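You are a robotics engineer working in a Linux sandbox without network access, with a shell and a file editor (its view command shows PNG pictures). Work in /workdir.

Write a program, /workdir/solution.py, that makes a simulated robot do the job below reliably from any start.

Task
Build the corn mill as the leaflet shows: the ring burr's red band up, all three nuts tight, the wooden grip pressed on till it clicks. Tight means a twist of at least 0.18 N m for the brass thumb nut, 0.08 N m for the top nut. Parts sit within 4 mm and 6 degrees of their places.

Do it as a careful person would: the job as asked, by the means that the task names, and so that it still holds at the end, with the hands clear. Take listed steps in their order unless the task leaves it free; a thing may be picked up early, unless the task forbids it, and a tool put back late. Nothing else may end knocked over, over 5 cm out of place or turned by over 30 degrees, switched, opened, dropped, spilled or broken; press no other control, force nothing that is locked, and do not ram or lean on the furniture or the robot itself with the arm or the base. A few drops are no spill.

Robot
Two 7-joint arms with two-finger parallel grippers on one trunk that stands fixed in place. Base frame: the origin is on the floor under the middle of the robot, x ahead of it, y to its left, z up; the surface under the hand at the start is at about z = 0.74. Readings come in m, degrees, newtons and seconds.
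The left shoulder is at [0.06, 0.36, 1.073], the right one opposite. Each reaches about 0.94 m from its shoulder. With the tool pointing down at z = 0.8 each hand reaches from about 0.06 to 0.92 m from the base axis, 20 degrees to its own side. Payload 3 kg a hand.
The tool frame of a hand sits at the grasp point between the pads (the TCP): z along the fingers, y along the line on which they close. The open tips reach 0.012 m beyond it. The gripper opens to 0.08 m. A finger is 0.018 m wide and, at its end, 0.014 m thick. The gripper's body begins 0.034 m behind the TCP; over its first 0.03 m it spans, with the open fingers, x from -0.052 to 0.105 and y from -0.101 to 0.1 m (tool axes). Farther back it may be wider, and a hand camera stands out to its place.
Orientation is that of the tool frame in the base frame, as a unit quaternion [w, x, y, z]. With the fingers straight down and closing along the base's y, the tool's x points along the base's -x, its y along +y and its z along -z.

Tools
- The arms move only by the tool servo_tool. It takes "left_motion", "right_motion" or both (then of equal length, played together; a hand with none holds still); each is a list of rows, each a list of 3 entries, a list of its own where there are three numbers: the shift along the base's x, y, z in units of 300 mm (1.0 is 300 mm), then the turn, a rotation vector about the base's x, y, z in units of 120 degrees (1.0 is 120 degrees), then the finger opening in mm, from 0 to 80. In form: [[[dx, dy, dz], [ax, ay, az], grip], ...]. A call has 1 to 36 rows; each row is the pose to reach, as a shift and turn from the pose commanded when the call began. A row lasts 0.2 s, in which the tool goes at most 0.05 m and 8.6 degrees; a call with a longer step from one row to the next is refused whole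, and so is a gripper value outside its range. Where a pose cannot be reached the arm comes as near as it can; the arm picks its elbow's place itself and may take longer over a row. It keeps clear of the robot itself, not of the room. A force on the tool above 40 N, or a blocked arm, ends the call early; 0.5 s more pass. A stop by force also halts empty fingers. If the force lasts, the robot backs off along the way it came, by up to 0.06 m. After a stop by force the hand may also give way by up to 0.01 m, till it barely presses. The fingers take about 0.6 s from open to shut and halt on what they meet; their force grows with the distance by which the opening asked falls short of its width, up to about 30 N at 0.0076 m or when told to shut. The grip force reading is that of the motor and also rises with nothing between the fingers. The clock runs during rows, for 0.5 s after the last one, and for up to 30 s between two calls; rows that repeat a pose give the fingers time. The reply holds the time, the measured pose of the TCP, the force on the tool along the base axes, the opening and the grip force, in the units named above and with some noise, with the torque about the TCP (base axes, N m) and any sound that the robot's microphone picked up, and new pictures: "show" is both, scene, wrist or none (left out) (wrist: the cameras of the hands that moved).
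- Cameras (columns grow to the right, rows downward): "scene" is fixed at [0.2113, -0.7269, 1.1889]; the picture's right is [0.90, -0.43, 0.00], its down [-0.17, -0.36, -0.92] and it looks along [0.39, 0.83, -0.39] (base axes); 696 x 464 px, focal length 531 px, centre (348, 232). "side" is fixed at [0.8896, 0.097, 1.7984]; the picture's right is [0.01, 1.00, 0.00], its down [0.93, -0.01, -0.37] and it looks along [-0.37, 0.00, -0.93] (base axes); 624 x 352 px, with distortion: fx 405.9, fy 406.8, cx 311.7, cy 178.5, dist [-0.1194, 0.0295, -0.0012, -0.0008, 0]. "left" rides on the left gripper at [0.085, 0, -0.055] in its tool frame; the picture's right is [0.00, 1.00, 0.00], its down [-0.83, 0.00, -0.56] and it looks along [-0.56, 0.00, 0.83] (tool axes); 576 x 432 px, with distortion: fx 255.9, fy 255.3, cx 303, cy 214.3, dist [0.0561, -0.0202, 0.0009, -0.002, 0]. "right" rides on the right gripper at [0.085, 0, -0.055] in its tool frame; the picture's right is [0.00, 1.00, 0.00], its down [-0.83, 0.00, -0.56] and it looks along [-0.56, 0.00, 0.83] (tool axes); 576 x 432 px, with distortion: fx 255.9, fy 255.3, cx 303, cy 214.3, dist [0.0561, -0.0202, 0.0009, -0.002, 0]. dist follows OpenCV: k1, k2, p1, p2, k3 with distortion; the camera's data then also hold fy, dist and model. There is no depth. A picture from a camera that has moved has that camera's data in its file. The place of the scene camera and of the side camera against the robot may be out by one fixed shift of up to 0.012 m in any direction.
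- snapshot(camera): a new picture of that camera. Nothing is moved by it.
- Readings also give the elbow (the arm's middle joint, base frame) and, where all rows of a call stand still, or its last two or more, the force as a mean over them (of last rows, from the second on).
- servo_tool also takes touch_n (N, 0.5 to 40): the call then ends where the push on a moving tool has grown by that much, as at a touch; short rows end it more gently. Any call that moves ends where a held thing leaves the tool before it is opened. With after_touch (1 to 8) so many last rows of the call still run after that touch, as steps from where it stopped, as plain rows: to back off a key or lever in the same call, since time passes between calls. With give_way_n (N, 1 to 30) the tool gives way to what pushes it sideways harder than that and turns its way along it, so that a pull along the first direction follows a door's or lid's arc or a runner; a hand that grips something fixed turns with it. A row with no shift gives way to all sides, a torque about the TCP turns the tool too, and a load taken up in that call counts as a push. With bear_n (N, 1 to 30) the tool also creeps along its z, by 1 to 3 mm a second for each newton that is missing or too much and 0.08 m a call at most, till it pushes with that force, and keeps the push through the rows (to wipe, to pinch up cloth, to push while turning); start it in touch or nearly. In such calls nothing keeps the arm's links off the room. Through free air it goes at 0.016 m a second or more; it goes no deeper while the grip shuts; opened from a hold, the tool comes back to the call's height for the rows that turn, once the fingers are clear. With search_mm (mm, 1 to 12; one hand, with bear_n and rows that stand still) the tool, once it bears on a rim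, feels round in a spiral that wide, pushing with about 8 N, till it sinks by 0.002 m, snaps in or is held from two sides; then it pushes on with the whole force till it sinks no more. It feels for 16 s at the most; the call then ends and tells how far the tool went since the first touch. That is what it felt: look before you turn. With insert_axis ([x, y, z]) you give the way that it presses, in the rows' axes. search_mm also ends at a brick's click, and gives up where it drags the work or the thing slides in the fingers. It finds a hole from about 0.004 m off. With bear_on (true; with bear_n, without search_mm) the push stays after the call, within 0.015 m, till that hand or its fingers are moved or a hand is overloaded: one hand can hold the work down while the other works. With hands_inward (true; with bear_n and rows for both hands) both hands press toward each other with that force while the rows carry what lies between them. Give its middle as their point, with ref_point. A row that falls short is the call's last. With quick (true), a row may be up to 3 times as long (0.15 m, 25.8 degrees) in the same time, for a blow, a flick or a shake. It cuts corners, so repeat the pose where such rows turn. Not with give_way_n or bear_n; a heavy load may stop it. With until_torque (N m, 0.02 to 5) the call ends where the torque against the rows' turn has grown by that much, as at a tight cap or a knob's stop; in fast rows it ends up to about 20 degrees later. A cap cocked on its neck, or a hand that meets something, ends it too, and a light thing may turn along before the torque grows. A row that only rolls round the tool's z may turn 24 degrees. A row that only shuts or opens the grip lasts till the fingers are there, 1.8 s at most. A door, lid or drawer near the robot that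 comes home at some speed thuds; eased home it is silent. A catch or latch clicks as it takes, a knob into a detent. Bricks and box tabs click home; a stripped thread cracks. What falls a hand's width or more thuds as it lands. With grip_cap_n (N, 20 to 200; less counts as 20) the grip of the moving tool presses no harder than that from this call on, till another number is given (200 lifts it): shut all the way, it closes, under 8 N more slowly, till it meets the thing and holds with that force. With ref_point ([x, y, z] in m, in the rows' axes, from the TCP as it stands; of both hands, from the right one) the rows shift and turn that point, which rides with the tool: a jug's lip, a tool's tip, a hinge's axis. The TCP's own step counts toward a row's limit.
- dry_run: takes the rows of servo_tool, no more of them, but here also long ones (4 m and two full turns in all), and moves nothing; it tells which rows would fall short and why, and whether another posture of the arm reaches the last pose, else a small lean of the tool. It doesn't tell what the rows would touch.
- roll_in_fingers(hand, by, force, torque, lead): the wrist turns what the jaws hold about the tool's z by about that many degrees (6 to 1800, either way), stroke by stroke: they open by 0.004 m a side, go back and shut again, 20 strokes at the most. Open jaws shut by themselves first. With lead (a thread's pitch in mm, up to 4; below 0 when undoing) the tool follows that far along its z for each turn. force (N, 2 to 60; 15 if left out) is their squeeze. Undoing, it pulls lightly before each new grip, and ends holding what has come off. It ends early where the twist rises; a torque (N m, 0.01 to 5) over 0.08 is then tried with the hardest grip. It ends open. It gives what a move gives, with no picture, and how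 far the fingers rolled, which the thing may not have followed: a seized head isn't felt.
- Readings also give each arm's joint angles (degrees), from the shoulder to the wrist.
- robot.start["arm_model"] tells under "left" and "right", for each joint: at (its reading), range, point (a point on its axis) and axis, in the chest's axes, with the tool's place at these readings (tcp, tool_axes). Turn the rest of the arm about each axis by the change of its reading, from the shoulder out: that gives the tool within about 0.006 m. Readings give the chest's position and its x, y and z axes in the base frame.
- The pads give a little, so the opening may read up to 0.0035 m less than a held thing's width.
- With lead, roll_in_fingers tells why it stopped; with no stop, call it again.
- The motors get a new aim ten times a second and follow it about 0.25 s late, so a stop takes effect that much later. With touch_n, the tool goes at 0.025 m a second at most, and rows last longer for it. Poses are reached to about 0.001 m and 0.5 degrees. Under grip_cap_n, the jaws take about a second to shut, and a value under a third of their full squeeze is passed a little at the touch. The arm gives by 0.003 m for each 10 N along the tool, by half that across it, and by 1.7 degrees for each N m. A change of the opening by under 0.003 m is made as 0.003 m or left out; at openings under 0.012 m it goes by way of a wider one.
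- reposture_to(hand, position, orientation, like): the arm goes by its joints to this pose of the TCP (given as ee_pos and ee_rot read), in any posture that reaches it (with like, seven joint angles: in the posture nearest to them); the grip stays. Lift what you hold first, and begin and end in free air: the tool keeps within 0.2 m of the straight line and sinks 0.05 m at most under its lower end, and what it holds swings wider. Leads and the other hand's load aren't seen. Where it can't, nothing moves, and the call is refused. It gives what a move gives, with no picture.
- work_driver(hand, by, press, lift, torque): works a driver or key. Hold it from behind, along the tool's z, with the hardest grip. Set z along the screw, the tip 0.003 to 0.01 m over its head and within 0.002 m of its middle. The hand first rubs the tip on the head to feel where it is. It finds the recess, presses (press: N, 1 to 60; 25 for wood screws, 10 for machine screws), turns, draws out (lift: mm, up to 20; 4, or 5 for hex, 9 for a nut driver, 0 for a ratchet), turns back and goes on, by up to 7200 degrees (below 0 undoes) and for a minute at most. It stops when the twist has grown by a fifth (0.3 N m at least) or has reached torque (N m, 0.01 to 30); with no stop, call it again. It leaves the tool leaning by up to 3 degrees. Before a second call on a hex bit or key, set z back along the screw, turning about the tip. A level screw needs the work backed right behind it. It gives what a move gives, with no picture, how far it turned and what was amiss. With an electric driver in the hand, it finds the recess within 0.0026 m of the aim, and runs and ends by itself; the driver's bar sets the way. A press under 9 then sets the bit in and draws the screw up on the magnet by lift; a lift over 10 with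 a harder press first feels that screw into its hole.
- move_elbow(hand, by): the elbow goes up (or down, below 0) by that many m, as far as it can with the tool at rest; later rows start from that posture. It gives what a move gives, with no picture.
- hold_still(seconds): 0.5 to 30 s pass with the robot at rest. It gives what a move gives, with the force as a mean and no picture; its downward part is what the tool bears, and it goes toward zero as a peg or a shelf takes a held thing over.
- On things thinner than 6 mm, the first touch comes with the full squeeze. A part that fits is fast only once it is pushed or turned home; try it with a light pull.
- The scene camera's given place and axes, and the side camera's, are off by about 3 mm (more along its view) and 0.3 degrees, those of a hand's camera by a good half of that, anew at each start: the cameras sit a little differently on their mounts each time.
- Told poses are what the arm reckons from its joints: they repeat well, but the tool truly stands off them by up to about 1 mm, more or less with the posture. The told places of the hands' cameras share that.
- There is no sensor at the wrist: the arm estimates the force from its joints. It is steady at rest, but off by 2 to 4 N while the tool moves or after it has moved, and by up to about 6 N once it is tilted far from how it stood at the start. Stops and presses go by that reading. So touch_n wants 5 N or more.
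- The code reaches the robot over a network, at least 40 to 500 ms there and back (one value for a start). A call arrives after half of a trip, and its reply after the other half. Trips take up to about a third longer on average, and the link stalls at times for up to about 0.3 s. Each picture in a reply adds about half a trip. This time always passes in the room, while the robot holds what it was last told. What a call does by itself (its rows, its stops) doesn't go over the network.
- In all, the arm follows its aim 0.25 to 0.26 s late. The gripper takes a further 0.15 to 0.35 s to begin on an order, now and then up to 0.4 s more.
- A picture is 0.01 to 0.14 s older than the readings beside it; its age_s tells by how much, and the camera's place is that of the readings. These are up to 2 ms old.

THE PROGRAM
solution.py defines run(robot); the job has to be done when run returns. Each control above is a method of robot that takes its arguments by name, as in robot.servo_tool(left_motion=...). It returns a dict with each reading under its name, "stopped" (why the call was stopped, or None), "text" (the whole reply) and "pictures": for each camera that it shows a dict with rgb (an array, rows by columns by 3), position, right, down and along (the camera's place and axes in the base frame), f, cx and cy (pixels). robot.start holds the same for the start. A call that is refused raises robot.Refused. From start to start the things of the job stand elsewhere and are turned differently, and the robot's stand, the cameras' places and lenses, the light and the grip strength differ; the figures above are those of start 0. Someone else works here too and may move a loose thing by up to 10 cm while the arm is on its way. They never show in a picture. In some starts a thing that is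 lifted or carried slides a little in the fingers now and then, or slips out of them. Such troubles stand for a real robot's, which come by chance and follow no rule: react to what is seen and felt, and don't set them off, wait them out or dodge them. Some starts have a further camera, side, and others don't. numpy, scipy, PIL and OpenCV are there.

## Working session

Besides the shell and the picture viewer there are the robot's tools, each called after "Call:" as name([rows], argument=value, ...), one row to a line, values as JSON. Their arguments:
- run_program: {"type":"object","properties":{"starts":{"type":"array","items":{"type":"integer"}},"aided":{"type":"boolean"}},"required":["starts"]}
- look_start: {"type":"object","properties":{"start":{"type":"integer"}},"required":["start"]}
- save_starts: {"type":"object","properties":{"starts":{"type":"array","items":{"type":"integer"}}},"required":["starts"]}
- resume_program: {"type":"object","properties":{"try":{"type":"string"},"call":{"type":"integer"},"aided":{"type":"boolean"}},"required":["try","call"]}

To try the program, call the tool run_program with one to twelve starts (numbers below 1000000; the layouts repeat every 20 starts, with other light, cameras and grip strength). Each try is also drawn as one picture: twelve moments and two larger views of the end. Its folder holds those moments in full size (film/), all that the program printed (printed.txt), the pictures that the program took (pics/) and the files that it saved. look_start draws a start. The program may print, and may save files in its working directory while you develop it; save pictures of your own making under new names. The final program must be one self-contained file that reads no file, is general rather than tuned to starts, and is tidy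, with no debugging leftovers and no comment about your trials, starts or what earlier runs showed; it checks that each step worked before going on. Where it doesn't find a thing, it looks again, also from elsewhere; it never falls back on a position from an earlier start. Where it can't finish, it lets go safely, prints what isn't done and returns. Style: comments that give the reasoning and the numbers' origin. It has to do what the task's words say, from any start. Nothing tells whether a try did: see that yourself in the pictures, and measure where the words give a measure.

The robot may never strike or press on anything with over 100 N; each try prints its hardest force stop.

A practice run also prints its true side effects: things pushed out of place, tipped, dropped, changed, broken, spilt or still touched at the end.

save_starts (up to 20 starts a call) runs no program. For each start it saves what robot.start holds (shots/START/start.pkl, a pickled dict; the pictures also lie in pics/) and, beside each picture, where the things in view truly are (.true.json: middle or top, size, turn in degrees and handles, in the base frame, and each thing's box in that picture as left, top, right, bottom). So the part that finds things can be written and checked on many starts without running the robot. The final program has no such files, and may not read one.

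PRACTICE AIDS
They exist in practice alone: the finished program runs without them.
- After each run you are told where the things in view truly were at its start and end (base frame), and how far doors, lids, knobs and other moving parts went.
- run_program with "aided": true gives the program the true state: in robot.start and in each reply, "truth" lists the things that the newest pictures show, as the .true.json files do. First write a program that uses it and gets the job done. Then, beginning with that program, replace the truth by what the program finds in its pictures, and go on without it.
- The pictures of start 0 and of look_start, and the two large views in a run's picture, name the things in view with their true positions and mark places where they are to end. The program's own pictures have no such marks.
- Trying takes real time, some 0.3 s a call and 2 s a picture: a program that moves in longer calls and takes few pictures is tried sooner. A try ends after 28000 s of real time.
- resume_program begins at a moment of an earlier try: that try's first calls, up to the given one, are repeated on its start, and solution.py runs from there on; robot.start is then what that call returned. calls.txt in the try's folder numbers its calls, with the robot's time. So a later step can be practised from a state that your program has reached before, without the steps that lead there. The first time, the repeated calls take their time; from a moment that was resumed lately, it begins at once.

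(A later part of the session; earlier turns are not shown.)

```bash
cd /workdir; cat src/h_job.py
```

```text
# ---------------------------------------------------------------- the job

def hold(width, z, x=0, y=0, yaw=0, tilt=0, cost=0.0, spare=0.0):
    return Hold(width, shift(x, y, z) @ hand_down(yaw, tilt), cost, spare)


def small_part(name, shape, tint, width, z):
    """A small round part. Right beside the mill, the leaflet or the arms' columns, the hand has to lean to take it."""
    holds = [hold(width, z, tilt=tilt, cost=cost) for tilt, cost in ((0, 0), (20, 2.5), (-20, 4), (35, 4.5), (10, 5))]
    return Thing(name, shape, tint, 0, holds, waists=[(width, 0, z - 5), (width, 0, z - 9)])


def presses(top, xs=(0,), y=0, yaws=(90,)):
    """The shut finger tips aim 2.5 mm under a part's top, which presses with 5 to 10 N: enough to slide it."""
    return [hold(0, top - 2.5 + reach, x, y, yaw, tilt, cost=abs(x) / 25 + abs(tilt) / 10)
            for x in xs for yaw in yaws for tilt, reach in ((0, 12), (-20, 14.3), (30, 14.9))]


@dataclass
class Seat:
    """Where a part goes: down along the axis of a pin. Heights are in mm, in the pin's axes."""
    pin: Thing
    entry: float  # where the part first meets the pin
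    height: float  # where it comes to rest
    short: float = 0  # the hand would hit the mill on the last mm, so the part is let go this much higher
    slack: float = 3  # how far off its seat it may seem


class Job(Porter):
    """The steps of the leaflet."""

    def __init__(self, robot):
        self.leaflet, self.wall = Thing("leaflet", LEAFLET, symmetry=360), Thing("wall", WALL)
        body = Thing("mill body", BODY, (0.34, -0.28), 360)
        self.posts = [Thing("post", POST, base=body, offset=shift(x, 0, 85)) for x in (-POST_X, POST_X)]
        # The drawer is held near its front, with the palm leaning away from the body.
        self.drawer = Thing("drawer", DRAWER, (0.27, -0.42), 360, [
            hold(55.4, 22, y=y, yaw=yaw, tilt=tilt, cost=(y - 25 + abs(abs(tilt) - 15)) / 20)
            for y in (25, 40) for yaw, tilt in ((90, -15), (-90, 15), (-90, 25), (90, -10))],
            presses(36, y=-3, yaws=(0, 180)))
        # The thin spindle can cling to a pad and lean with it by some 10 mm, so the fingers open wide for it.
        self.block = Thing("peg block", PEG_BLOCK, (0.24, -0.35), 90, slides=[hold(7.8, 121, spare=30)])  # its handle
        self.block_home = None
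        # The spindle's hexagon stands square to its block, so its turn is known but for 30 degrees.
        self.spindle = Thing("spindle", SPINDLE, (0.03, -0.04), 30, [hold(7.8, 115, spare=30)],
                             waists=[(7.8, 0, z) for z in (55, 75, 38, 95, 115)], base=self.block, offset=IN_STAND)
        # Burrs and hopper go far down the spindle. With the hand tilted, that passes between the palm and the camera.
        self.cone = Thing("cone burr", CONE, (0.01, -0.02), 0, [hold(22.1, 30.7, tilt=t) for t in (48, 45, 42, 0)],
                          waists=[(22.1, 0, 26), (35.2, 0, 1)])
        self.ring = Thing("ring burr", RING, (0.03, -0.04), 0, [hold(53.5, 28, tilt=t) for t in (45, 42, 0)],
                          waists=[(53.5, 0, 18), (53.5, 0, 10)])
        self.hopper = Thing("hopper", HOPPER, (0.52, -0.45), 0,
                            [hold(3.6, 53, y=y, tilt=tilt) for y in (47.2, -47.2) for tilt in (40, 0)],
                            waists=[(3.6, 47.2, 53), (3.6, -47.2, 53), (63, 0, 2)])
        self.bridge = Thing("bridge", BRIDGE, (-0.22, -0.21), 180,
                            [hold(21.8, 14, x, cost=abs(x) / 8) for x in (0, 32, -32)], presses(12, (20, -20, 45, -45)))
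        self.thumb_nuts = [small_part("thumb nut", THUMB_NUT, (0.28, -0.97), 24.7, 17) for _ in self.posts]
        self.spacer = small_part("spacer", SPACER, (0.04, -0.09), 18.2, 17)
        self.crank = Thing("crank", CRANK, (0.86, -0.13), 360, [hold(15.3, 13.5, x=32, yaw=yaw) for yaw in (0, 180)],
                           presses(10, (32,), yaws=(90, -90)))
        self.peg = Thing("crank's peg", PEG, base=self.crank, offset=shift(CRANK_ARM))
        self.top_nut = small_part("top nut", TOP_NUT, (0.04, -0.05), 25, 19)
        self.grip = small_part("grip", GRIP, (0.26, -0.39), 26.8, 30)
        # The large and striking things are sought first.
        super().__init__(robot, [self.leaflet, self.wall, body, *self.posts, self.drawer, self.block, self.spindle,
                                 self.hopper, self.bridge, self.crank, *self.thumb_nuts, self.grip, self.ring,
                                 self.cone, self.spacer, self.top_nut], body)

    def steps(self):
        body, spindle, stack = self.mill, self.spindle, self.stack
        yield "find the parts", self.find_all
        yield "put the drawer in", self.insert_drawer
        yield "push the drawer home", self.push_drawer
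        yield "put the peg block back", self.return_block
        yield "fit the spindle", partial(stack, spindle, Seat(body, 65, 50, slack=5))
        # Seen from straight above, the small cone's height shows only roughly.
        yield "fit the cone burr", partial(stack, self.cone, Seat(spindle, 143, 18, short=12, slack=12))
        yield "fit the ring burr", partial(stack, self.ring, Seat(body, 193, 67, short=9))
        yield "fit the hopper", partial(stack, self.hopper, Seat(body, 193, 87))
        yield "fit the bridge", partial(stack, self.bridge, Seat(body, 161, 138, short=11), Seat(spindle, 143, 116))
        for nut, post in zip(self.thumb_nuts, self.posts):
            yield "put a thumb nut on", partial(stack, nut, Seat(post, 76, 71, slack=4))
            yield "tighten that thumb nut", partial(self.tighten_thumb_nut, nut)
        yield "fit the spacer", partial(stack, self.spacer, Seat(spindle, 143, 100))
        yield "fit the crank", partial(stack, self.crank, Seat(spindle, 143, 120))
        yield "put the top nut on", partial(stack, self.top_nut, Seat(spindle, 143, 136.5, slack=4))
        yield "tighten the top nut", self.tighten_top_nut
        yield "point the crank along the bridge", self.point_crank
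        yield "put the grip on", partial(stack, self.grip, Seat(self.peg, 21.3, 13, slack=4))
        yield "press the grip home", self.press_grip

    def find_all(self):
        if self.wall.lost:
            self.survey(self.leaflet, self.wall)
        for thing in self.missing():
            self.find(thing)
        self.block_home = self.block.pose

    def return_block(self):
        """If the block had to make way for the drawer, it goes back while the spindle still gives a hold."""
        for _ in range(3):
            self.find(self.block)
            if not self.slid[self.block] or gap(self.block.pose, self.block_home) < 25 * MM:
                return
            if plan := self.plan_slide(self.block, [self.block_home[:2, 3]]):
                self.clear(plan.pick.blockers, plan.pick.sweep, [self.block])
                self.slide(self.block, plan)
        raise Trouble("the peg block isn't back in its place")

    # -------- the drawer

    def drawer_at(self, y, z=14.0):
        """A pose of the drawer before or in the body. Home is at y = -58; its runners are at z = 14."""
        return self.mill.pose @ shift(0, y, z)

    def check_drawer(self, picture, y):
        """Measures the drawer, which should be in as far as y. Tells by how many mm it isn't."""
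        self.eyes.measure_mill(self.mill, picture)
        self.drawer.pose = self.drawer_at(y + 4)
        found = self.eyes.measure_rise(self.drawer, picture, self.mill.pose[:3, 1] * (-140 - y) * MM)
        if found.support < FOUND:
            raise Trouble("the drawer doesn't show in its opening")
        self.drawer.pose = found.pose
        return y - self.drawer.offset[1, 3] / MM

    def insert_drawer(self):
        """Held by its sides, the drawer goes in by 40 mm before the palm nears the body; there it lies safely."""
        drawer = self.drawer
        arm, _ = self.fetch(drawer, [self.drawer_at(-172, 70), self.drawer_at(-172), self.drawer_at(-108)], [np.eye(4)])
        picture = self.eyes.look(arm)
        self.eyes.measure_mill(self.mill, picture)
        self.eyes.review(picture, self.mill)
        for z in (15.3, 14, 16.5):  # the opening is 2.7 mm higher than the drawer
            arm.put(self.drawer_at(-164, 24), 5, touch_n=TOUCH)
            self.aim(arm, self.mill)
            arm.sink(self.drawer_at(-164, z))
            arm.advance(self.drawer_at(-115, z) @ inverse(drawer.offset))
            if gap(drawer.pose, self.drawer_at(-115, z)) < 8 * MM:
                break
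            arm.put(self.drawer_at(-164, z), 5)
        else:
            raise Trouble("the drawer doesn't go into its opening")
        arm.let_go(self.mill)
        drawer.pose = self.drawer_at(-115)
        arm.move(raised(arm.pose, 45), 15)

    def push_drawer(self):
        """The fingers push the front on both sides of the knob; they touch it with the tool 24 mm before the drawer."""
        start = self.drawer.offset[1, 3] / MM - 40
        stations = [(start, 90), (start, 38), (-80, 38)]
        hands = [hand_down(yaw, tilt) for yaw, tilt in ((90, -15), (-90, 15), (-90, 25), (90, -10))]
        options = self.planner.options(self.arms, [[self.drawer_at(*at) @ hand for at in stations] for hand in hands],
                                       30, ignore=[self.drawer])
        if not options:
            raise Trouble("no hand gets at the drawer's front")
        arm, hand = options[0].arm, hands[options[0].number]
        self.planner.start(options[0])
        arm.set_grip(30)
        self.eyes.measure_mill(self.mill, self.eyes.look(arm))
        if arm.advance(self.drawer_at(start, 38) @ hand) > 3:
            arm.move(self.drawer_at(start, 90) @ hand)
            self.check_drawer(self.eyes.look(arm), -115)
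            raise Trouble("the hand met something before the drawer")
        if arm.advance(self.drawer_at(-88, 38) @ hand) < 3:  # the last mm go slowly, so that it comes home gently
            arm.move(self.drawer_at(-79, 38) @ hand, 1.5, touch_n=TOUCH)
        arm.move(moved(arm.pose, -15 * MM * self.mill.pose[:3, 1]))
        arm.move(self.drawer_at(-110, 90) @ hand)
        self.drawer.pose = self.drawer_at(-58)
        if self.check_drawer(self.eyes.look(arm), -58) > 2.5:
            raise Trouble("the drawer isn't home")

    # -------- parts that go onto a pin

    def aim(self, arm, pin):
        """Measures the mill, the held part and the pin in one picture, so that the camera's errors cancel."""
        picture = self.eyes.look(arm)
        self.eyes.measure_mill(self.mill, picture)
        self.eyes.measure_load(arm.held, picture)
        if pin is self.peg:
            self.eyes.measure_crank(self.crank, picture)
        elif pin is not self.mill and not self.eyes.measure_pin(pin, picture):
            # The part hides the pin's top. For a look, the hand steps aside with a bar, and back with a round part.
            hand, side = hand_shape(round(arm.opening)), arm.pose[:3, 1]
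            steps = [side, -side] if arm.held.symmetry else [np.cross(side, UP)]
            arm.move(max((moved(arm.pose, 25 * MM * step) for step in steps),
                         key=lambda tool: self.planner.room(hand, tool)), touch_n=TOUCH)
            self.eyes.measure_pin(pin, self.eyes.look(arm))

    def turn_in_crank(self, arm, seat):
        """The crank's hexagon has some 15 degrees of play each way, so few tries meet the spindle's."""
        for yaw in (0, 30, 15, -15):
            axis = moved(seat.pin.pose, np.r_[(self.crank.pose - seat.pin.pose @ shift(z=131))[:2, 3], 0])
            arm.put(axis @ shift(z=132) @ turn("z", yaw), 5)
            if arm.sink(axis @ shift(z=seat.height - 1) @ turn("z", yaw)):
                arm.put(spun(self.crank.pose, -yaw, self.crank.pose[:3, 3]), 5)
                return True
            arm.move(raised(arm.pose, 2))
        return False

    def thread(self, arm, seats, twist):
        """Takes the held part from above a pin down to its seat."""
        part = arm.held
        self.aim(arm, seats[0].pin)
        for seat in seats:
            def at(height, seat=seat):
                return seat.pin.pose @ shift(z=height) @ twist

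            if arm.put(at(seat.entry + 4), 5, touch_n=TOUCH + 2):
                raise Trouble(f"the {part.name} met something over the mill")
            arm.put(between(part.pose, at(seat.entry + 4), 0.5))  # the joints stick a little, and then overshoot
            if part is self.crank:
                done = arm.lower(at(132)) and self.turn_in_crank(arm, seat)
            else:
                done = arm.lower(at(seat.height + (seat.short or -1)))
            if not done:
                raise Trouble(f"the {part.name} doesn't go down")

    def check_seat(self, arm, part, seat):
        """Sees that a part sits where it should: from where the hand is, and in doubt from other sides."""
        fits = []
        for count in range(3):
            picture = self.view(part.pose[:3, 3], 0.2, (10, -10)) if count else self.eyes.look(arm)
            if picture:
                self.eyes.measure_mill(self.mill, picture)
                self.eyes.measure_pin(self.spindle, picture)
                fits.append(self.eyes.measure_rise(part, picture, UP * (seat.entry - seat.height) * MM))
                if fits[-1].support > SEATED and fits[-1].pose[2, 3] - part.pose[2, 3] < seat.slack * MM:
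                    return
        found = max(fits, key=support_of)
        if found.support < FOUND:
            part.lose()
            raise Trouble(f"the {part.name} doesn't show on the mill")
        part.pose = found.pose
        raise Trouble(f"the {part.name} hangs over its seat")

    @staticmethod
    def retreat(arm):
        arm.move(raised(arm.pose, max(45, (FINGERS_ABOVE_MILL - arm.pose[2, 3]) / MM)), 15)

    def stack(self, part, seat, *before):
        """Fits a part onto a pin; `before` is another pin that it has to pass first."""
        seats = [*before, seat]
        way = [each.pin.pose @ shift(z=z) for each in seats for z in (each.entry + 4, each.height + each.short)]
        arm, twist = self.fetch(part, [raised(way[0], 21), *way], part.turns)
        with suppress(Slip):  # what slips out over its pin may well land on its seat
            self.thread(arm, seats, twist)
        arm.held = None
        arm.set_grip(arm.release)
        part.ride_on(seat.pin)
        part.offset = shift(z=seat.height)
        if part is self.bridge:
            part.offset = part.offset @ twist
        if part is self.crank:
            part.offset = part.offset @ turn("y", 4)  # it droops till its end lies on the thumb nut
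        self.retreat(arm)
        self.check_seat(arm, part, seat)

    # -------- nuts and grip

    def reach(self, part, sweep=0):
        """Takes upright open fingers round a part on the mill, with room to roll clockwise by so many degrees."""
        plan = cheapest(self.picks(part, part.holds[0], self.arms,
                                   lambda tool: [tool @ turn("z", roll) for roll in range(30, sweep + 1, 30)]))
        if plan is None:
            raise Trouble(f"no hand gets at the {part.name} on the mill")
        self.surround(part, plan)
        return plan.pick.arm, plan.hold

    def centre_on(self, arm, nut, hold):
        """Sees how far down a nut is, and centres the open fingers on it. Gives its height on its pin in mm."""
        picture = self.eyes.look(arm)
        self.eyes.measure_mill(self.mill, picture)
        found = self.eyes.measure_rise(nut, picture, -UP * 4 * MM)
        if found.support < FOUND:
            raise Trouble(f"the {nut.name} doesn't show between the fingers")
        nut.offset = shift(z=(inverse(nut.base.pose) @ found.pose)[2, 3] / MM)
        arm.move(moved(hand_down(yaw_of(arm.pose) + 180), found.pose[:3, 3] + UP * hold.tool[2, 3]))
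        return nut.offset[2, 3] / MM

    def tighten_thumb_nut(self, nut):
        """Six turns of 1 mm take it down to the bridge. The wrist's twist is a rough reading, hence 0.25 N m."""
        arm, hold = self.reach(nut, 150)
        for _ in range(7):
            text = arm.call("roll_in_fingers", hand=arm.side, by=720, force=30, lead=1.0, torque=0.25)["text"]
            arm.set_grip(hold.opening)
            slips_at = re.search(r"slip, at about ([\d.]+)", text)
            firm = "rose to the torque" in text or slips_at and float(slips_at[1]) > 0.2
            if self.centre_on(arm, nut, hold) < 67.5 and firm:
                nut.offset = shift(z=65)
                self.retreat(arm)
                return
        raise Trouble("the thumb nut doesn't get tight")

    @staticmethod
    def stroke(arm, degrees, press=0.0):
        """Shuts, turns the top nut clockwise and opens again, pressing it down by so many mm of the arm's give."""
        arm.set_grip(0)
        arm.nudge(-UP * press)
        arm.roll(degrees, sink=bool(press) * degrees / 360)
        arm.nudge(UP * press)
        arm.set_grip(36)
        arm.roll(-degrees)

    def hard_stroke(self, arm):
        """A stroke of 50 degrees with 25 N down and 16 N toward the mill's front, where its base is longest.

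        The fingers close along the sideways push, as they couldn't hold both by friction, and lean with it. Either
        force brakes the spindle by about 0.003 N m a newton. Tells that brake's twist.
        """
        front = -self.mill.pose[:3, 1]
        lead = (yaw_of(arm.pose) - yaw_of(self.mill.pose) - 25) % 180
        arm.roll(lead)
        arm.servo([(np.zeros(3), 3 * np.cross(UP, front))])
        free = arm.force
        arm.set_grip(0)
        arm.press(-25 * UP, free)
        arm.press(-25 * UP + 16 * front, free)
        with suppress(Trouble):  # a stop by force only leaves the brake weak
            arm.roll(50, 6, sink=1.7)  # the pads creep down the nut meanwhile
        brake = 0.003 * (arm.force - free) @ (UP - front)
        arm.press(-15 * UP, free)
        arm.press(np.zeros(3), free)
        arm.set_grip(36)
        arm.roll(-lead - 50)
        return brake

    def crank_bearing(self, arm):
        """Degrees from the mill's x to the crank. The nut hides it when it points away, so the hand rolls to see."""
        for roll in (0, 120, 240):
            arm.roll(roll)
            shows = self.eyes.measure_crank(self.crank, self.eyes.look(arm))
            arm.roll(-roll)
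            if shows:
                return yaw_of(inverse(self.mill.pose) @ self.crank.pose)
        raise Trouble("the crank doesn't show on the spindle")

    def tighten_top_nut(self):
        """The spindle turns freely, and the crank's hexagon slips under 0.08 N m; but pressed, the spindle is braked
        in its bearings. The nut is as tight as that brake is strong once it takes the crank along."""
        nut = self.top_nut
        arm, hold = self.reach(nut, 240)
        height, bearing = self.centre_on(arm, nut, hold), self.crank_bearing(arm)
        for _ in range(12):  # six turns of 1 mm take it down to the crank, at 130 mm
            for _ in range(3 if height > 133.5 else 1):
                self.stroke(arm, 240, 3.5)
            height, before, bearing = self.centre_on(arm, nut, hold), bearing, self.crank_bearing(arm)
            if abs(wrap(bearing - before)) > 30 and height < 133.5:
                break
        proofs = 0
        for _ in range(8):  # the brake's strength wavers, and the nut keeps the best of it
            brake = self.hard_stroke(arm)
            height, before, bearing = self.centre_on(arm, nut, hold), bearing, self.crank_bearing(arm)
            proofs += brake > 0.1 and wrap(before - bearing) > 15 and height < 133.5
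            if proofs == 3:
                nut.offset = shift(z=130)
                return self.retreat(arm)
        raise Trouble("the top nut doesn't get tight")

    def point_crank(self):
        """Turned on by its nut, the crank goes back over the thumb nut, which bears it when the grip is pressed on."""
        arm, hold = self.reach(self.top_nut, 240)
        for _ in range(10):
            self.centre_on(arm, self.top_nut, hold)
            bearing = self.crank_bearing(arm)
            if abs(bearing) < 2:  # 2.7 mm at the peg
                self.top_nut.offset = shift(z=130)
                return self.retreat(arm)
            left = bearing % 360
            self.stroke(arm, min(240, left - 15 if left > 40 else left))
        raise Trouble("the crank doesn't stop over the thumb nut")

    def press_grip(self):
        """It snaps on at 15 to 18 N; at 30 N the fingers would slide on it."""
        if abs(yaw_of(inverse(self.mill.pose) @ self.crank.pose)) > 5:  # trouble with the grip has turned it
            self.point_crank()
        arm, hold = self.reach(self.grip)
        free, arm.clicked = arm.push, False
        arm.set_grip(0)
        for force in (22, 28):
            arm.stay(15, bear_n=force)
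            if arm.clicked:
                break
        arm.unload(free)
        arm.set_grip(hold.release)
        self.retreat(arm)
        if not arm.clicked:
            raise Trouble("the grip didn't click")
        self.grip.offset = shift(z=10)
        self.check_seat(arm, self.grip, Seat(self.peg, 21.3, 10))

    # -------- the whole

    def attempt(self, step):
        """Does a step, and after trouble tries it again. Gives the last trouble if it stays undone."""
        trouble = None
        self.tries.clear()
        for _ in range(8):
            try:
                if trouble:
                    self.recover()
                    for thing in self.things:  # no way is safe till these are found
                        if thing.pose is not None and (thing is self.mill or thing.fell):
                            self.find(thing)
                step()
                return None
            except Trouble as newest:
                trouble = newest
                print(f"Trouble: {trouble}.")
        return trouble

    def clear_hands(self):
        """Whatever went before, the hands let go and leave. A part that finds no place is lowered till it rests."""
        for _ in range(3):
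            with suppress(Trouble):
                self.recover()
        for arm in self.arms:
            with suppress(Trouble):
                if arm.held:
                    arm.sink(raised(arm.held.pose, -arm.held.shape.height(arm.held.pose) / MM))
                    arm.let_go()
                    self.retreat(arm)
                self.planner.park(arm)


def run(robot):
    job = Job(robot)
    steps = list(job.steps())
    for number, (name, step) in enumerate(steps):
        if trouble := job.attempt(step):
            print(f"Stopped, as {trouble}. Not done: {', '.join(name for name, _ in steps[number:])}.")
            break
    else:
        print("The mill is built.")
    job.clear_hands()
```

```bash
cd /workdir; cat src/g_porter.py
```

```text
# ---------------------------------------------------------------- finding, taking and putting down loose parts

@dataclass(eq=False)
class Hold:
    """A way to take a part."""
    width: float  # what the opening then reads, mm
    tool: np.ndarray  # the tool's pose in the part's axes
    cost: float = 0.0
    spare: float = 0.0  # how much wider than usual the fingers open, mm

    @property
    def opening(self):
        """For the way down to the part. Fingers that only press on it are shut all along."""
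        return self.width and self.width + 14 + self.spare

    @property
    def release(self):
        return self.width + 8 + self.spare


@dataclass
class Plan:
    cost: float
    hold: Hold
    pick: Option
    place: Option = None


HOVER, NEAR = 60, 28  # mm over the hold: from where the hand looks at a part before it takes it
ABOVE_MILL = TABLE + 215 * MM  # the spindle's top is at 193 mm
FINGERS_ABOVE_MILL = ABOVE_MILL + 15 * MM  # for the TCP
IN_STAND = shift(z=6)  # the spindle's pose in its block


def cheapest(plans):
    return min(plans, key=lambda plan: plan.cost, default=None)


def passes(part, pose, tool, opening):
    """Can the open hand go straight down to a part, or up from it?"""
    return all(apart(hand_shape(round(opening)), raised(tool, height), part.shape, pose) > 1 * MM
               for height in (0, 8, 16, 25, 40))


def landings(part, offset):
    """The poses over the base's origin in which a part that is held so can be let go, the most upright first.

    The hand tilts by 75 degrees at most. Where it would touch the table, the part falls the last mm. One that was
    upside down needs two such turns, and from a lean of 100 degrees it stays on its side for the second.
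    """
    by_ends = abs(offset[1, 2]) > 0.7
    upright = 0 if by_ends else math.degrees(math.atan2(offset[0, 2], -offset[2, 2]))
    hands = [hand_down(0, tilt)
             for tilt in np.linspace(*np.clip([upright, upright - math.copysign(100, upright)], -75, 75), 21)]
    if by_ends and not part.waists:  # a bar on its edge falls flat from a lean of 29 degrees on
        hands = [turn("x", math.copysign(33, offset[1, 2])) @ hand_down()]
    for hand in hands:
        pose = part.shape.laid(hand @ offset, np.zeros(2))
        fall = max(0.0, 2 * MM - hand_shape(30).height(pose @ inverse(offset)))
        if fall < 9 * MM:
            yield moved(pose, UP * fall)


def turning_holds(part):
    """Holds on a part that has fallen over; those cost least that leave it most upright.

    The fingers close along the level line across its axis, so that it rises as the hand tilts the other way. Where
    there is no room for that, they take a short part by its ends, just to bring it into the open.
    """
    pose, shape, holds = part.pose, part.shape, []
    bearing, steep = math.degrees(math.atan2(pose[1, 2], pose[0, 2])), abs(pose[2, 2])
    if not part.waists and steep > 0.7:  # a flat part that lies askew is held as usual
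        return [replace(hold, tool=twist @ hold.tool) for hold in part.holds for twist in part.turns]
    grasps = [(width, apply(pose, UP * z * MM) + y * MM * turn("z", bearing + side)[:3, 1], side)
              for width, y, z in part.waists for side in range(0, 360, 30 if steep > 0.99 else 180)]
    length = shape.solids[0].high[2]
    if length < 40 * MM and (steep < 0.35 or not part.waists):
        top = apply(pose, np.r_[shape.middle[:2], length / 2]) + UP * shape.high[1]
        grasps += [(length / MM, top + UP * (-8 if part.waists else 2) * MM, side) for side in (90, 270)]
    for (width, place, side), tilt in product(grasps, range(-60, 61, 10) if part.waists else (0,)):
        tool = moved(hand_down(bearing + side, tilt), place)
        rise = max(0.0, 2 - hand_shape(80).height(tool) / MM)  # up to 13 mm, the pads still reach the part's axis
        hold = Hold(width, inverse(pose) @ raised(tool, rise))
        landing = next(landings(part, inverse(hold.tool)), None)
        if rise < 13 and landing is not None and passes(part, pose, pose @ hold.tool, hold.opening) and (
                not part.waists or passes(part, landing, landing @ hold.tool, hold.release)):
            tilted = 2 + 2 * (landing @ hold.tool)[2, 2]  # 0 for a hand that ends upright, 2 for a level one
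            hold.cost = lean_of(landing) / 5 + (rise + part.shape.height(landing) / MM) / 3 + tilted
            holds.append(hold)
    return holds


def rakes(part, ahead):
    """Places for the shut fingers close behind a part that has fallen over, to push it ahead over the table."""
    pose, bearing = part.pose, math.degrees(math.atan2(ahead[1], ahead[0]))
    for yaw, tilt in product(range(0, 360, 90), (0, 25, 50, -20)):
        tool = moved(hand_down(bearing + yaw, tilt), apply(pose, part.shape.middle))
        tool = raised(tool, 2.5 - hand_shape(0).height(tool) / MM)
        starts = (moved(tool, -back * MM * ahead) for back in range(12, 100, 3))
        if (start := next((each for each in starts if passes(part, pose, each, 0)), None)) is not None:
            yield Hold(0, inverse(pose) @ moved(start, -3 * MM * ahead), cost=abs(tilt) / 25)


class Porter:
    def __init__(self, robot, things, mill):
        readings = dict(robot.start)
        self.robot, self.things, self.mill = robot, things, mill
        self.arms = [Arm(robot, side, readings) for side in ("left", "right")]
        self.eyes = Eyes(robot, self.arms, things)
        self.planner = Planner(self.arms, things, mill)
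        self.tries = Counter()  # how often an arm or a hold has been tried in this step
        self.last_sides = np.zeros((2, 3))  # the tool's y in the last two views
        self.slid = Counter()  # how often a hand has slid each thing over the table

    # -------- looking

    def survey(self, leaflet, wall):
        """Each hand looks at its half of the table twice, from well above the leaflet's top (0.27 m)."""
        views = {arm: [] for arm in self.arms}
        for x, y, z, tilt in ((0.45, 0.28, 1.18, 40), (0.56, 0.22, 1.20, 15)):  # the camera's place
            for arm, sign in zip(self.arms, (1, -1)):
                arm.set_grip(80)
                tool = moved(hand_down(0, tilt), [x, y * sign, z]) @ shift(*-self.eyes.mounts[arm][:3, 3] / MM)
                self.planner.hop(arm, arm.kinematics.easiest(tool))
            for arm in self.arms:
                views[arm].append((self.eyes.shoot(arm), arm.pose))
        for arm in self.arms:
            self.eyes.calibrate(arm, [self.robot.start["pictures"][arm.side]] + [shot for shot, _ in views[arm]])
        pictures = [self.eyes.develop(arm, *view) for arm in self.arms for view in views[arm]]
        bare, viewed = map_table(pictures)
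        self.eyes.table = find_table(bare, viewed)
        wall.pose = on_table(self.eyes.table[1, 0], 0)
        leaflet.pose = self.eyes.measure(leaflet, find_leaflet(bare, self.eyes.table), pictures, 9, (-1.5, 0, 1.5)).pose
        wall.lost = leaflet.lost = False
        self.eyes.search(self.missing(), pictures)

    def missing(self):
        return [thing for thing in self.things if thing.lost and thing.tint]

    def view(self, point, distance, tilts=(30, 10)):
        """A picture of a point, from a side that a hand gets to well and hasn't just looked from; else None."""
        ahead = apply(self.eyes.mounts[self.arms[0]], np.array([0, 0, distance]))
        hands = [hand_down(yaw, tilt) for yaw in range(0, 360, 45) for tilt in tilts]
        tools = [moved(hand, point - apply(hand, ahead)) for hand in hands]
        sides = np.array([hand[:3, 1] for hand in hands])
        stale = 2 * (sides @ self.last_sides.T).max(1)
        options = self.planner.options(self.arms, [[raised(tool, HOVER), tool] for tool in tools], 80)
        for option in sorted(options, key=lambda option: option.cost + stale[option.number])[:4]:
            with suppress(NoWay):
                self.planner.start(option)
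                option.arm.set_grip(80)
                option.arm.advance(option.way[-1], 10)
                self.last_sides = np.array([self.last_sides[1], sides[option.number]])
                return self.eyes.look(option.arm)
        return None

    def seek_in_stand(self, part):
        """The spindle may have slid back into its block."""
        last = part.pose
        self.find(part.stand)
        part.ride_on(part.stand)
        part.offset = IN_STAND
        picture = self.view(apply(part.pose, part.shape.middle), 0.25, (10, -10))
        if not (picture and self.locate(part, picture)):
            part.pose = last
            part.lose()

    def seek_fallen(self, part, picture):
        """Looks closely, from three sides, at what might be a fallen part in a picture."""
        for spot in self.eyes.spots(part, [picture])[:4]:
            close = [self.view(spot, 0.18 + part.shape.radius, (10, -10)) for _ in range(3 * part.lost)]
            if any(close):
                self.eyes.examine(part, spot, [*filter(None, close), picture])

    def find(self, thing):
        """Looks for a lost thing where it was last, and then all over the table."""
        if thing.lost and thing.stand:
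            self.seek_in_stand(thing)
        low, high = self.eyes.table
        places = [np.array([x, y, TABLE]) for x in (low[0] + 0.18, high[0] - 0.25)
                  for y in np.linspace(low[1] + 0.15, high[1] - 0.15, 4)]
        if thing.pose is not None:
            last = np.r_[thing.pose[:2, 3], TABLE]
            places = [last] + sorted(places, key=lambda place: np.linalg.norm(place - last))
        for place in places:
            picture = self.view(place, 0.36) if thing.lost else None
            if picture:
                self.eyes.search(self.missing(), [picture])
                if thing.lost and thing.fell:
                    self.seek_fallen(thing, picture)
        if thing.lost:
            thing.fell = bool(thing.holds)  # the next search reckons with that, too
            raise Trouble(f"the {thing.name} is nowhere to be seen")

    def locate(self, part, picture):
        """Measures a part and what it stands on, and tells whether they are there."""
        if part.root is self.mill:
            self.eyes.measure_mill(self.mill, picture)
        else:
            self.eyes.confirm(part.root, picture)
        if part.root.lost:
            return False
        return part.root is not part.stand or self.eyes.measure_pin(part, picture)

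    # -------- choosing an arm, a hold and a way

    def movable(self, *but):
        """The things on the table that a hand can move out of the way."""
        roots = [thing.root for thing in self.planner.standing() if thing.holds]
        return [root for root in roots if not root.lost and root not in [self.mill, *(thing.root for thing in but)]]

    def picks(self, part, hold, arms, onward=lambda tool: [], waiting=(), load=None):
        """Plans to get down to a part. `onward` gives the poses that the hand has to go on to from there."""
        tools = [part.pose @ twist @ hold.tool for twist in part.turns[:1 if part.fell else None]]
        ways = [[raised(tool, HOVER), raised(tool, NEAR), tool, *onward(tool)] for tool in tools]
        options = self.planner.options(arms, ways, hold.opening, load, [part], self.movable(part, *waiting))
        return [Plan(option.cost + hold.cost + self.tries[option.arm, hold] ** 2 + self.tries[option.arm],
                     hold, option) for option in options]

    def plan_carry(self, part, way, twists):
        """The best arm and hold to pick a part up and to take it along a way, twisted about its axis as suits."""
        plans = []
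        for hold in sorted(part.holds, key=lambda hold: hold.cost):
            if plans and cheapest(plans).cost < hold.cost + 1.5:
                break
            ways = [[pose @ twist @ hold.tool for pose in way] for twist in twists]
            places = self.planner.options(self.arms, ways, hold.release, (part.shape, inverse(hold.tool)), [part],
                                          self.movable(part))
            for plan in self.picks(part, hold, {place.arm for place in places}) if places else ():
                place = next(place for place in places if place.arm is plan.pick.arm)
                plans.append(Plan(plan.cost + place.cost, hold, plan.pick, place))
        return cheapest(plans)

    def plan_slide(self, part, spots, waiting=()):
        """The best way to slide a part straight to one of some spots, which are given best first."""
        holds = [hold for hold in part.slides if self.picks(part, hold, self.arms, waiting=waiting)]
        middle, ignore, plans = apply(part.pose, part.shape.middle), [part, *self.movable()], []
        enough = min(3 * MM, self.planner.room(part.shape, part.pose, ignore) - 2 * MM)  # it may lean on something
        for spot in spots if holds or part.fell else ():
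            offset = np.r_[spot - middle[:2], 0]
            path = [moved(part.pose, share * offset) for share in np.linspace(0, 1, 12)]
            if min(self.planner.room(part.shape, pose, ignore) for pose in path) > enough:
                for hold in rakes(part, unit(offset)) if part.fell else holds:
                    plans += self.picks(part, hold, self.arms, lambda tool: [moved(tool, offset)], waiting,
                                        None if part.fell else (part.shape, inverse(hold.tool)))
            if plans and (cheapest(plans).cost < 10 or len(plans) > 40):
                break
        return cheapest(plans)

    def free_spots(self, part, keep_clear, toll=0.15):
        """Places on the table for a part's middle, the best first: roomy, near, and well within both arms' reach.

        `toll` is how much room a longer way has to gain.
        """
        low, high = self.eyes.table
        points = CELLS[::4, ::4].reshape(-1, 3) + UP * 20 * MM
        placed = [(thing.shape, thing.pose) for thing in self.planner.standing([part])] + list(keep_clear)
        room = np.min([shape.distance(apply(inverse(pose), points)) for shape, pose in placed]
                      + [*(points[:, :2] - low).T, *(high - points[:, :2]).T], 0) - part.shape.radius
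        way = np.linalg.norm(points - apply(part.pose, part.shape.middle), axis=1)
        cost = (toll * way - np.minimum(room, 0.09)
                + 0.3 * np.maximum(0, np.linalg.norm((points[:, :2] - [0.55, 0]) * [2, 1], axis=1) - 0.3))
        # A part that has fallen into a corner may have to come out by way of a narrow place.
        usable = (room + part.shape.radius > 30 * MM) & (way > 40 * MM) if part.fell else room > 10 * MM
        spots = []
        for point in points[usable][np.argsort(cost[usable]), :2]:
            if all(np.linalg.norm(point - spot) > 50 * MM for spot in spots):
                spots.append(point)
        return spots

    # -------- handling

    def surround(self, part, plan):
        """Takes the open fingers down to a part, and looks twice on the way: someone may have moved things."""
        arm, hold = plan.pick.arm, plan.hold
        self.tries.update([arm, (arm, hold)])
        part.pose = planned = part.pose @ part.turns[plan.pick.number]
        arm.set_grip(hold.opening)
        self.planner.start(plan.pick)
        for height in (NEAR, 4):
            picture = self.eyes.look(arm)
            self.locate(part, picture)
            self.eyes.review(picture, part.root)
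            if part.root.lost or gap(part.pose, planned) > 10 * MM:
                self.tries.subtract([arm, (arm, hold)])
                raise Trouble(f"the {part.name} isn't where it was")
            tool = part.pose @ hold.tool
            if self.planner.rate([arm.pose, tool], hold.opening, ignore=[part], needed=0)[0] == np.inf:
                raise Trouble(f"there is no room beside the {part.name}")
            if arm.advance(raised(tool, height), 5) > 4:
                raise Trouble(f"the hand met something on its way to the {part.name}")
        arm.move(tool, 2)

    def pinch(self, part, plan):
        """Shuts the fingers on a part; their opening tells whether they got it."""
        arm = plan.pick.arm
        self.surround(part, plan)
        arm.set_grip(0)
        if not -5 < arm.opening - plan.hold.width < 3:  # the pads give by up to 3.5 mm
            arm.set_grip(plan.hold.opening)
            if part.root is not self.mill:
                part.lose()
            raise Trouble(f"the fingers didn't get the {part.name}")
        return arm

    def take(self, part, plan):
        """Lifts a part. A look before that tells how it sits in the fingers, as its height is still known."""
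        arm = self.pinch(part, plan)
        if part.base is None:
            found = self.eyes.measure(part, part.pose, [self.eyes.look(arm)], 4)
            part.pose = found.pose if found.support > FOUND else part.pose
        lift = max(HOVER, (ABOVE_MILL - part.pose[2, 3]) / MM if part.root is self.mill else 0)
        part.ride_on(arm)
        arm.held, arm.release = part, max(plan.hold.release, part.holds[0].release)
        arm.move(raised(arm.pose, lift), 15)
        return arm

    def slide(self, part, plan):
        arm = self.pinch(part, plan)
        start = arm.pose
        arm.move(moved(start, plan.pick.way[-1][:3, 3] - plan.pick.way[-2][:3, 3]), 8, touch_n=15)
        part.pose = moved(part.pose, arm.pose[:3, 3] - start[:3, 3])
        self.slid[part] += 1
        arm.set_grip(plan.hold.opening)
        arm.move(raised(arm.pose, HOVER))
        if part.fell:
            part.lose()
        else:
            self.eyes.confirm(part, self.eyes.look(arm))

    def plan_landing(self, arm, keep_clear):
        """Where the held part goes: back into its stand, or on a free spot. Gives that stand, the pose and the way."""
        part, spots = arm.held, self.free_spots(arm.held, keep_clear)[:12]
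        wanted = 90 if part.stand else 0  # what needs a stand is laid flat
        attitudes = sorted(landings(part, part.offset), key=lambda landing: abs(lean_of(landing) - wanted))
        choices = ((None, [moved(turn("z", yaw) @ landing, [*spot, 0]) for yaw in range(0, 360, 30)])
                   for landing in attitudes for spot in spots)
        if part.stand:
            choices = chain([(part.stand, [part.stand.pose @ IN_STAND @ twist for twist in part.turns])], choices)
        for stand, poses in choices:
            ways = [[raised(pose, height) @ inverse(part.offset) for height in (HOVER, 2)] for pose in poses]
            if options := self.planner.options([arm], ways, arm.release, None if stand else (part.shape, part.offset)):
                return stand, poses[options[0].number], options[0]
        raise Trouble(f"there is no place to put the {part.name} down")

    def put_down(self, arm, keep_clear=()):
        part = arm.held
        stand, pose, option = self.plan_landing(arm, keep_clear)
        self.planner.start(option)
        picture, height = self.eyes.look(arm), part.pose[2, 3]
        with suppress(Trouble):  # then it is lowered as it was taken
            self.eyes.measure_load(part, picture)
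        self.eyes.review(picture, stand)
        if stand:
            planned = stand.pose
            self.eyes.confirm(stand, picture)
            pose = stand.pose @ inverse(planned) @ pose
            if stand.lost or gap(stand.pose, planned) > 10 * MM or not arm.lower(raised(pose, -1)):
                raise Trouble(f"the {part.name} doesn't go back into its stand")
        elif self.planner.room(part.shape, pose) < 1.5 * MM:
            raise Trouble(f"the spot for the {part.name} is taken")
        else:  # whether it has slid down the pads, the touch on the table tells better than the picture
            part.pose = moved(part.pose, UP * max(0.0, height - part.pose[2, 3]))
        stands = stand or arm.sink(raised(pose, -1)) and lean_of(pose) < 4 and part.shape.height(pose) < 3 * MM
        arm.let_go(stand)
        arm.move(raised(arm.pose, HOVER))
        if stands:
            part.pose = pose if stand else part.shape.laid(turn("z", yaw_of(pose)), apply(pose, part.shape.middle))
        if not (stands and self.locate(part, self.eyes.look(arm)) and gap(part.pose, pose) < 10 * MM):
            part.lose()
            self.find(part)

    def plan_lift(self, part, waiting):
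        plans = []
        for hold in sorted(turning_holds(part) if part.fell else part.holds, key=lambda hold: hold.cost):
            if plans and cheapest(plans).cost < hold.cost + 0.5:
                break
            plans += self.picks(part, hold, self.arms, waiting=waiting)
        return cheapest(plans)

    def set_aside(self, part, keep_clear=(), waiting=()):
        """Moves a part to a roomy spot, and stands it up. `waiting` are the parts for whose sake that is done."""
        lift = self.plan_lift(part, waiting)
        toll = 0.9 / 3 ** self.slid[part]  # a short slide first; if that didn't help, a longer one
        plan = lift or self.plan_slide(part, self.free_spots(part, keep_clear, toll), waiting)
        if plan is None:
            # What seems to have fallen is sought anew, as it may be something else. What stands is next treated as
            # fallen, for which there are more holds, and rakes.
            part.lost, part.fell = part.fell, bool(part.holds)
            raise Trouble(f"no hand gets at the {part.name}")
        self.clear(plan.pick.blockers, [*keep_clear, *plan.pick.sweep], [*waiting, part])
        if lift:
            self.put_down(self.take(part, plan), keep_clear)
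        else:
            self.slide(part, plan)

    def clear(self, blockers, keep_clear, waiting):
        for blocker in dict.fromkeys(blockers):
            self.set_aside(blocker, keep_clear, waiting)

    def fetch(self, part, way, twists):
        """Brings a part to the start of a way, after clearing that. Gives the arm and the part's twist on the way."""
        for _ in range(6):
            self.find(part.root)
            plan = None if part.fell else self.plan_carry(part, way, twists)
            if plan is None:  # it can't be held as needed, as it stands or lies
                self.set_aside(part)
            elif blockers := plan.pick.blockers + plan.place.blockers:
                self.clear(blockers[:1], plan.pick.sweep + plan.place.sweep, [])
            else:
                arm = self.take(part, plan)
                self.planner.travel(arm, plan.place.joints)
                return arm, twists[plan.place.number]
        raise Trouble(f"no hand can fit the {part.name}")

    def recover(self):
        """After trouble the hands rise clear, and what they hold goes back on the table."""
        for arm in self.arms:
            if not arm.held and arm.grip == 0 and arm.opening > 1.5:
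                arm.set_grip(arm.opening + 14)
            low = (ABOVE_MILL - arm.held.pose[2, 3] if arm.held else FINGERS_ABOVE_MILL - arm.pose[2, 3]) / MM
            if low > 0:
                arm.move(raised(arm.pose, low), touch_n=15)
            if arm.held:
                self.put_down(arm)
```

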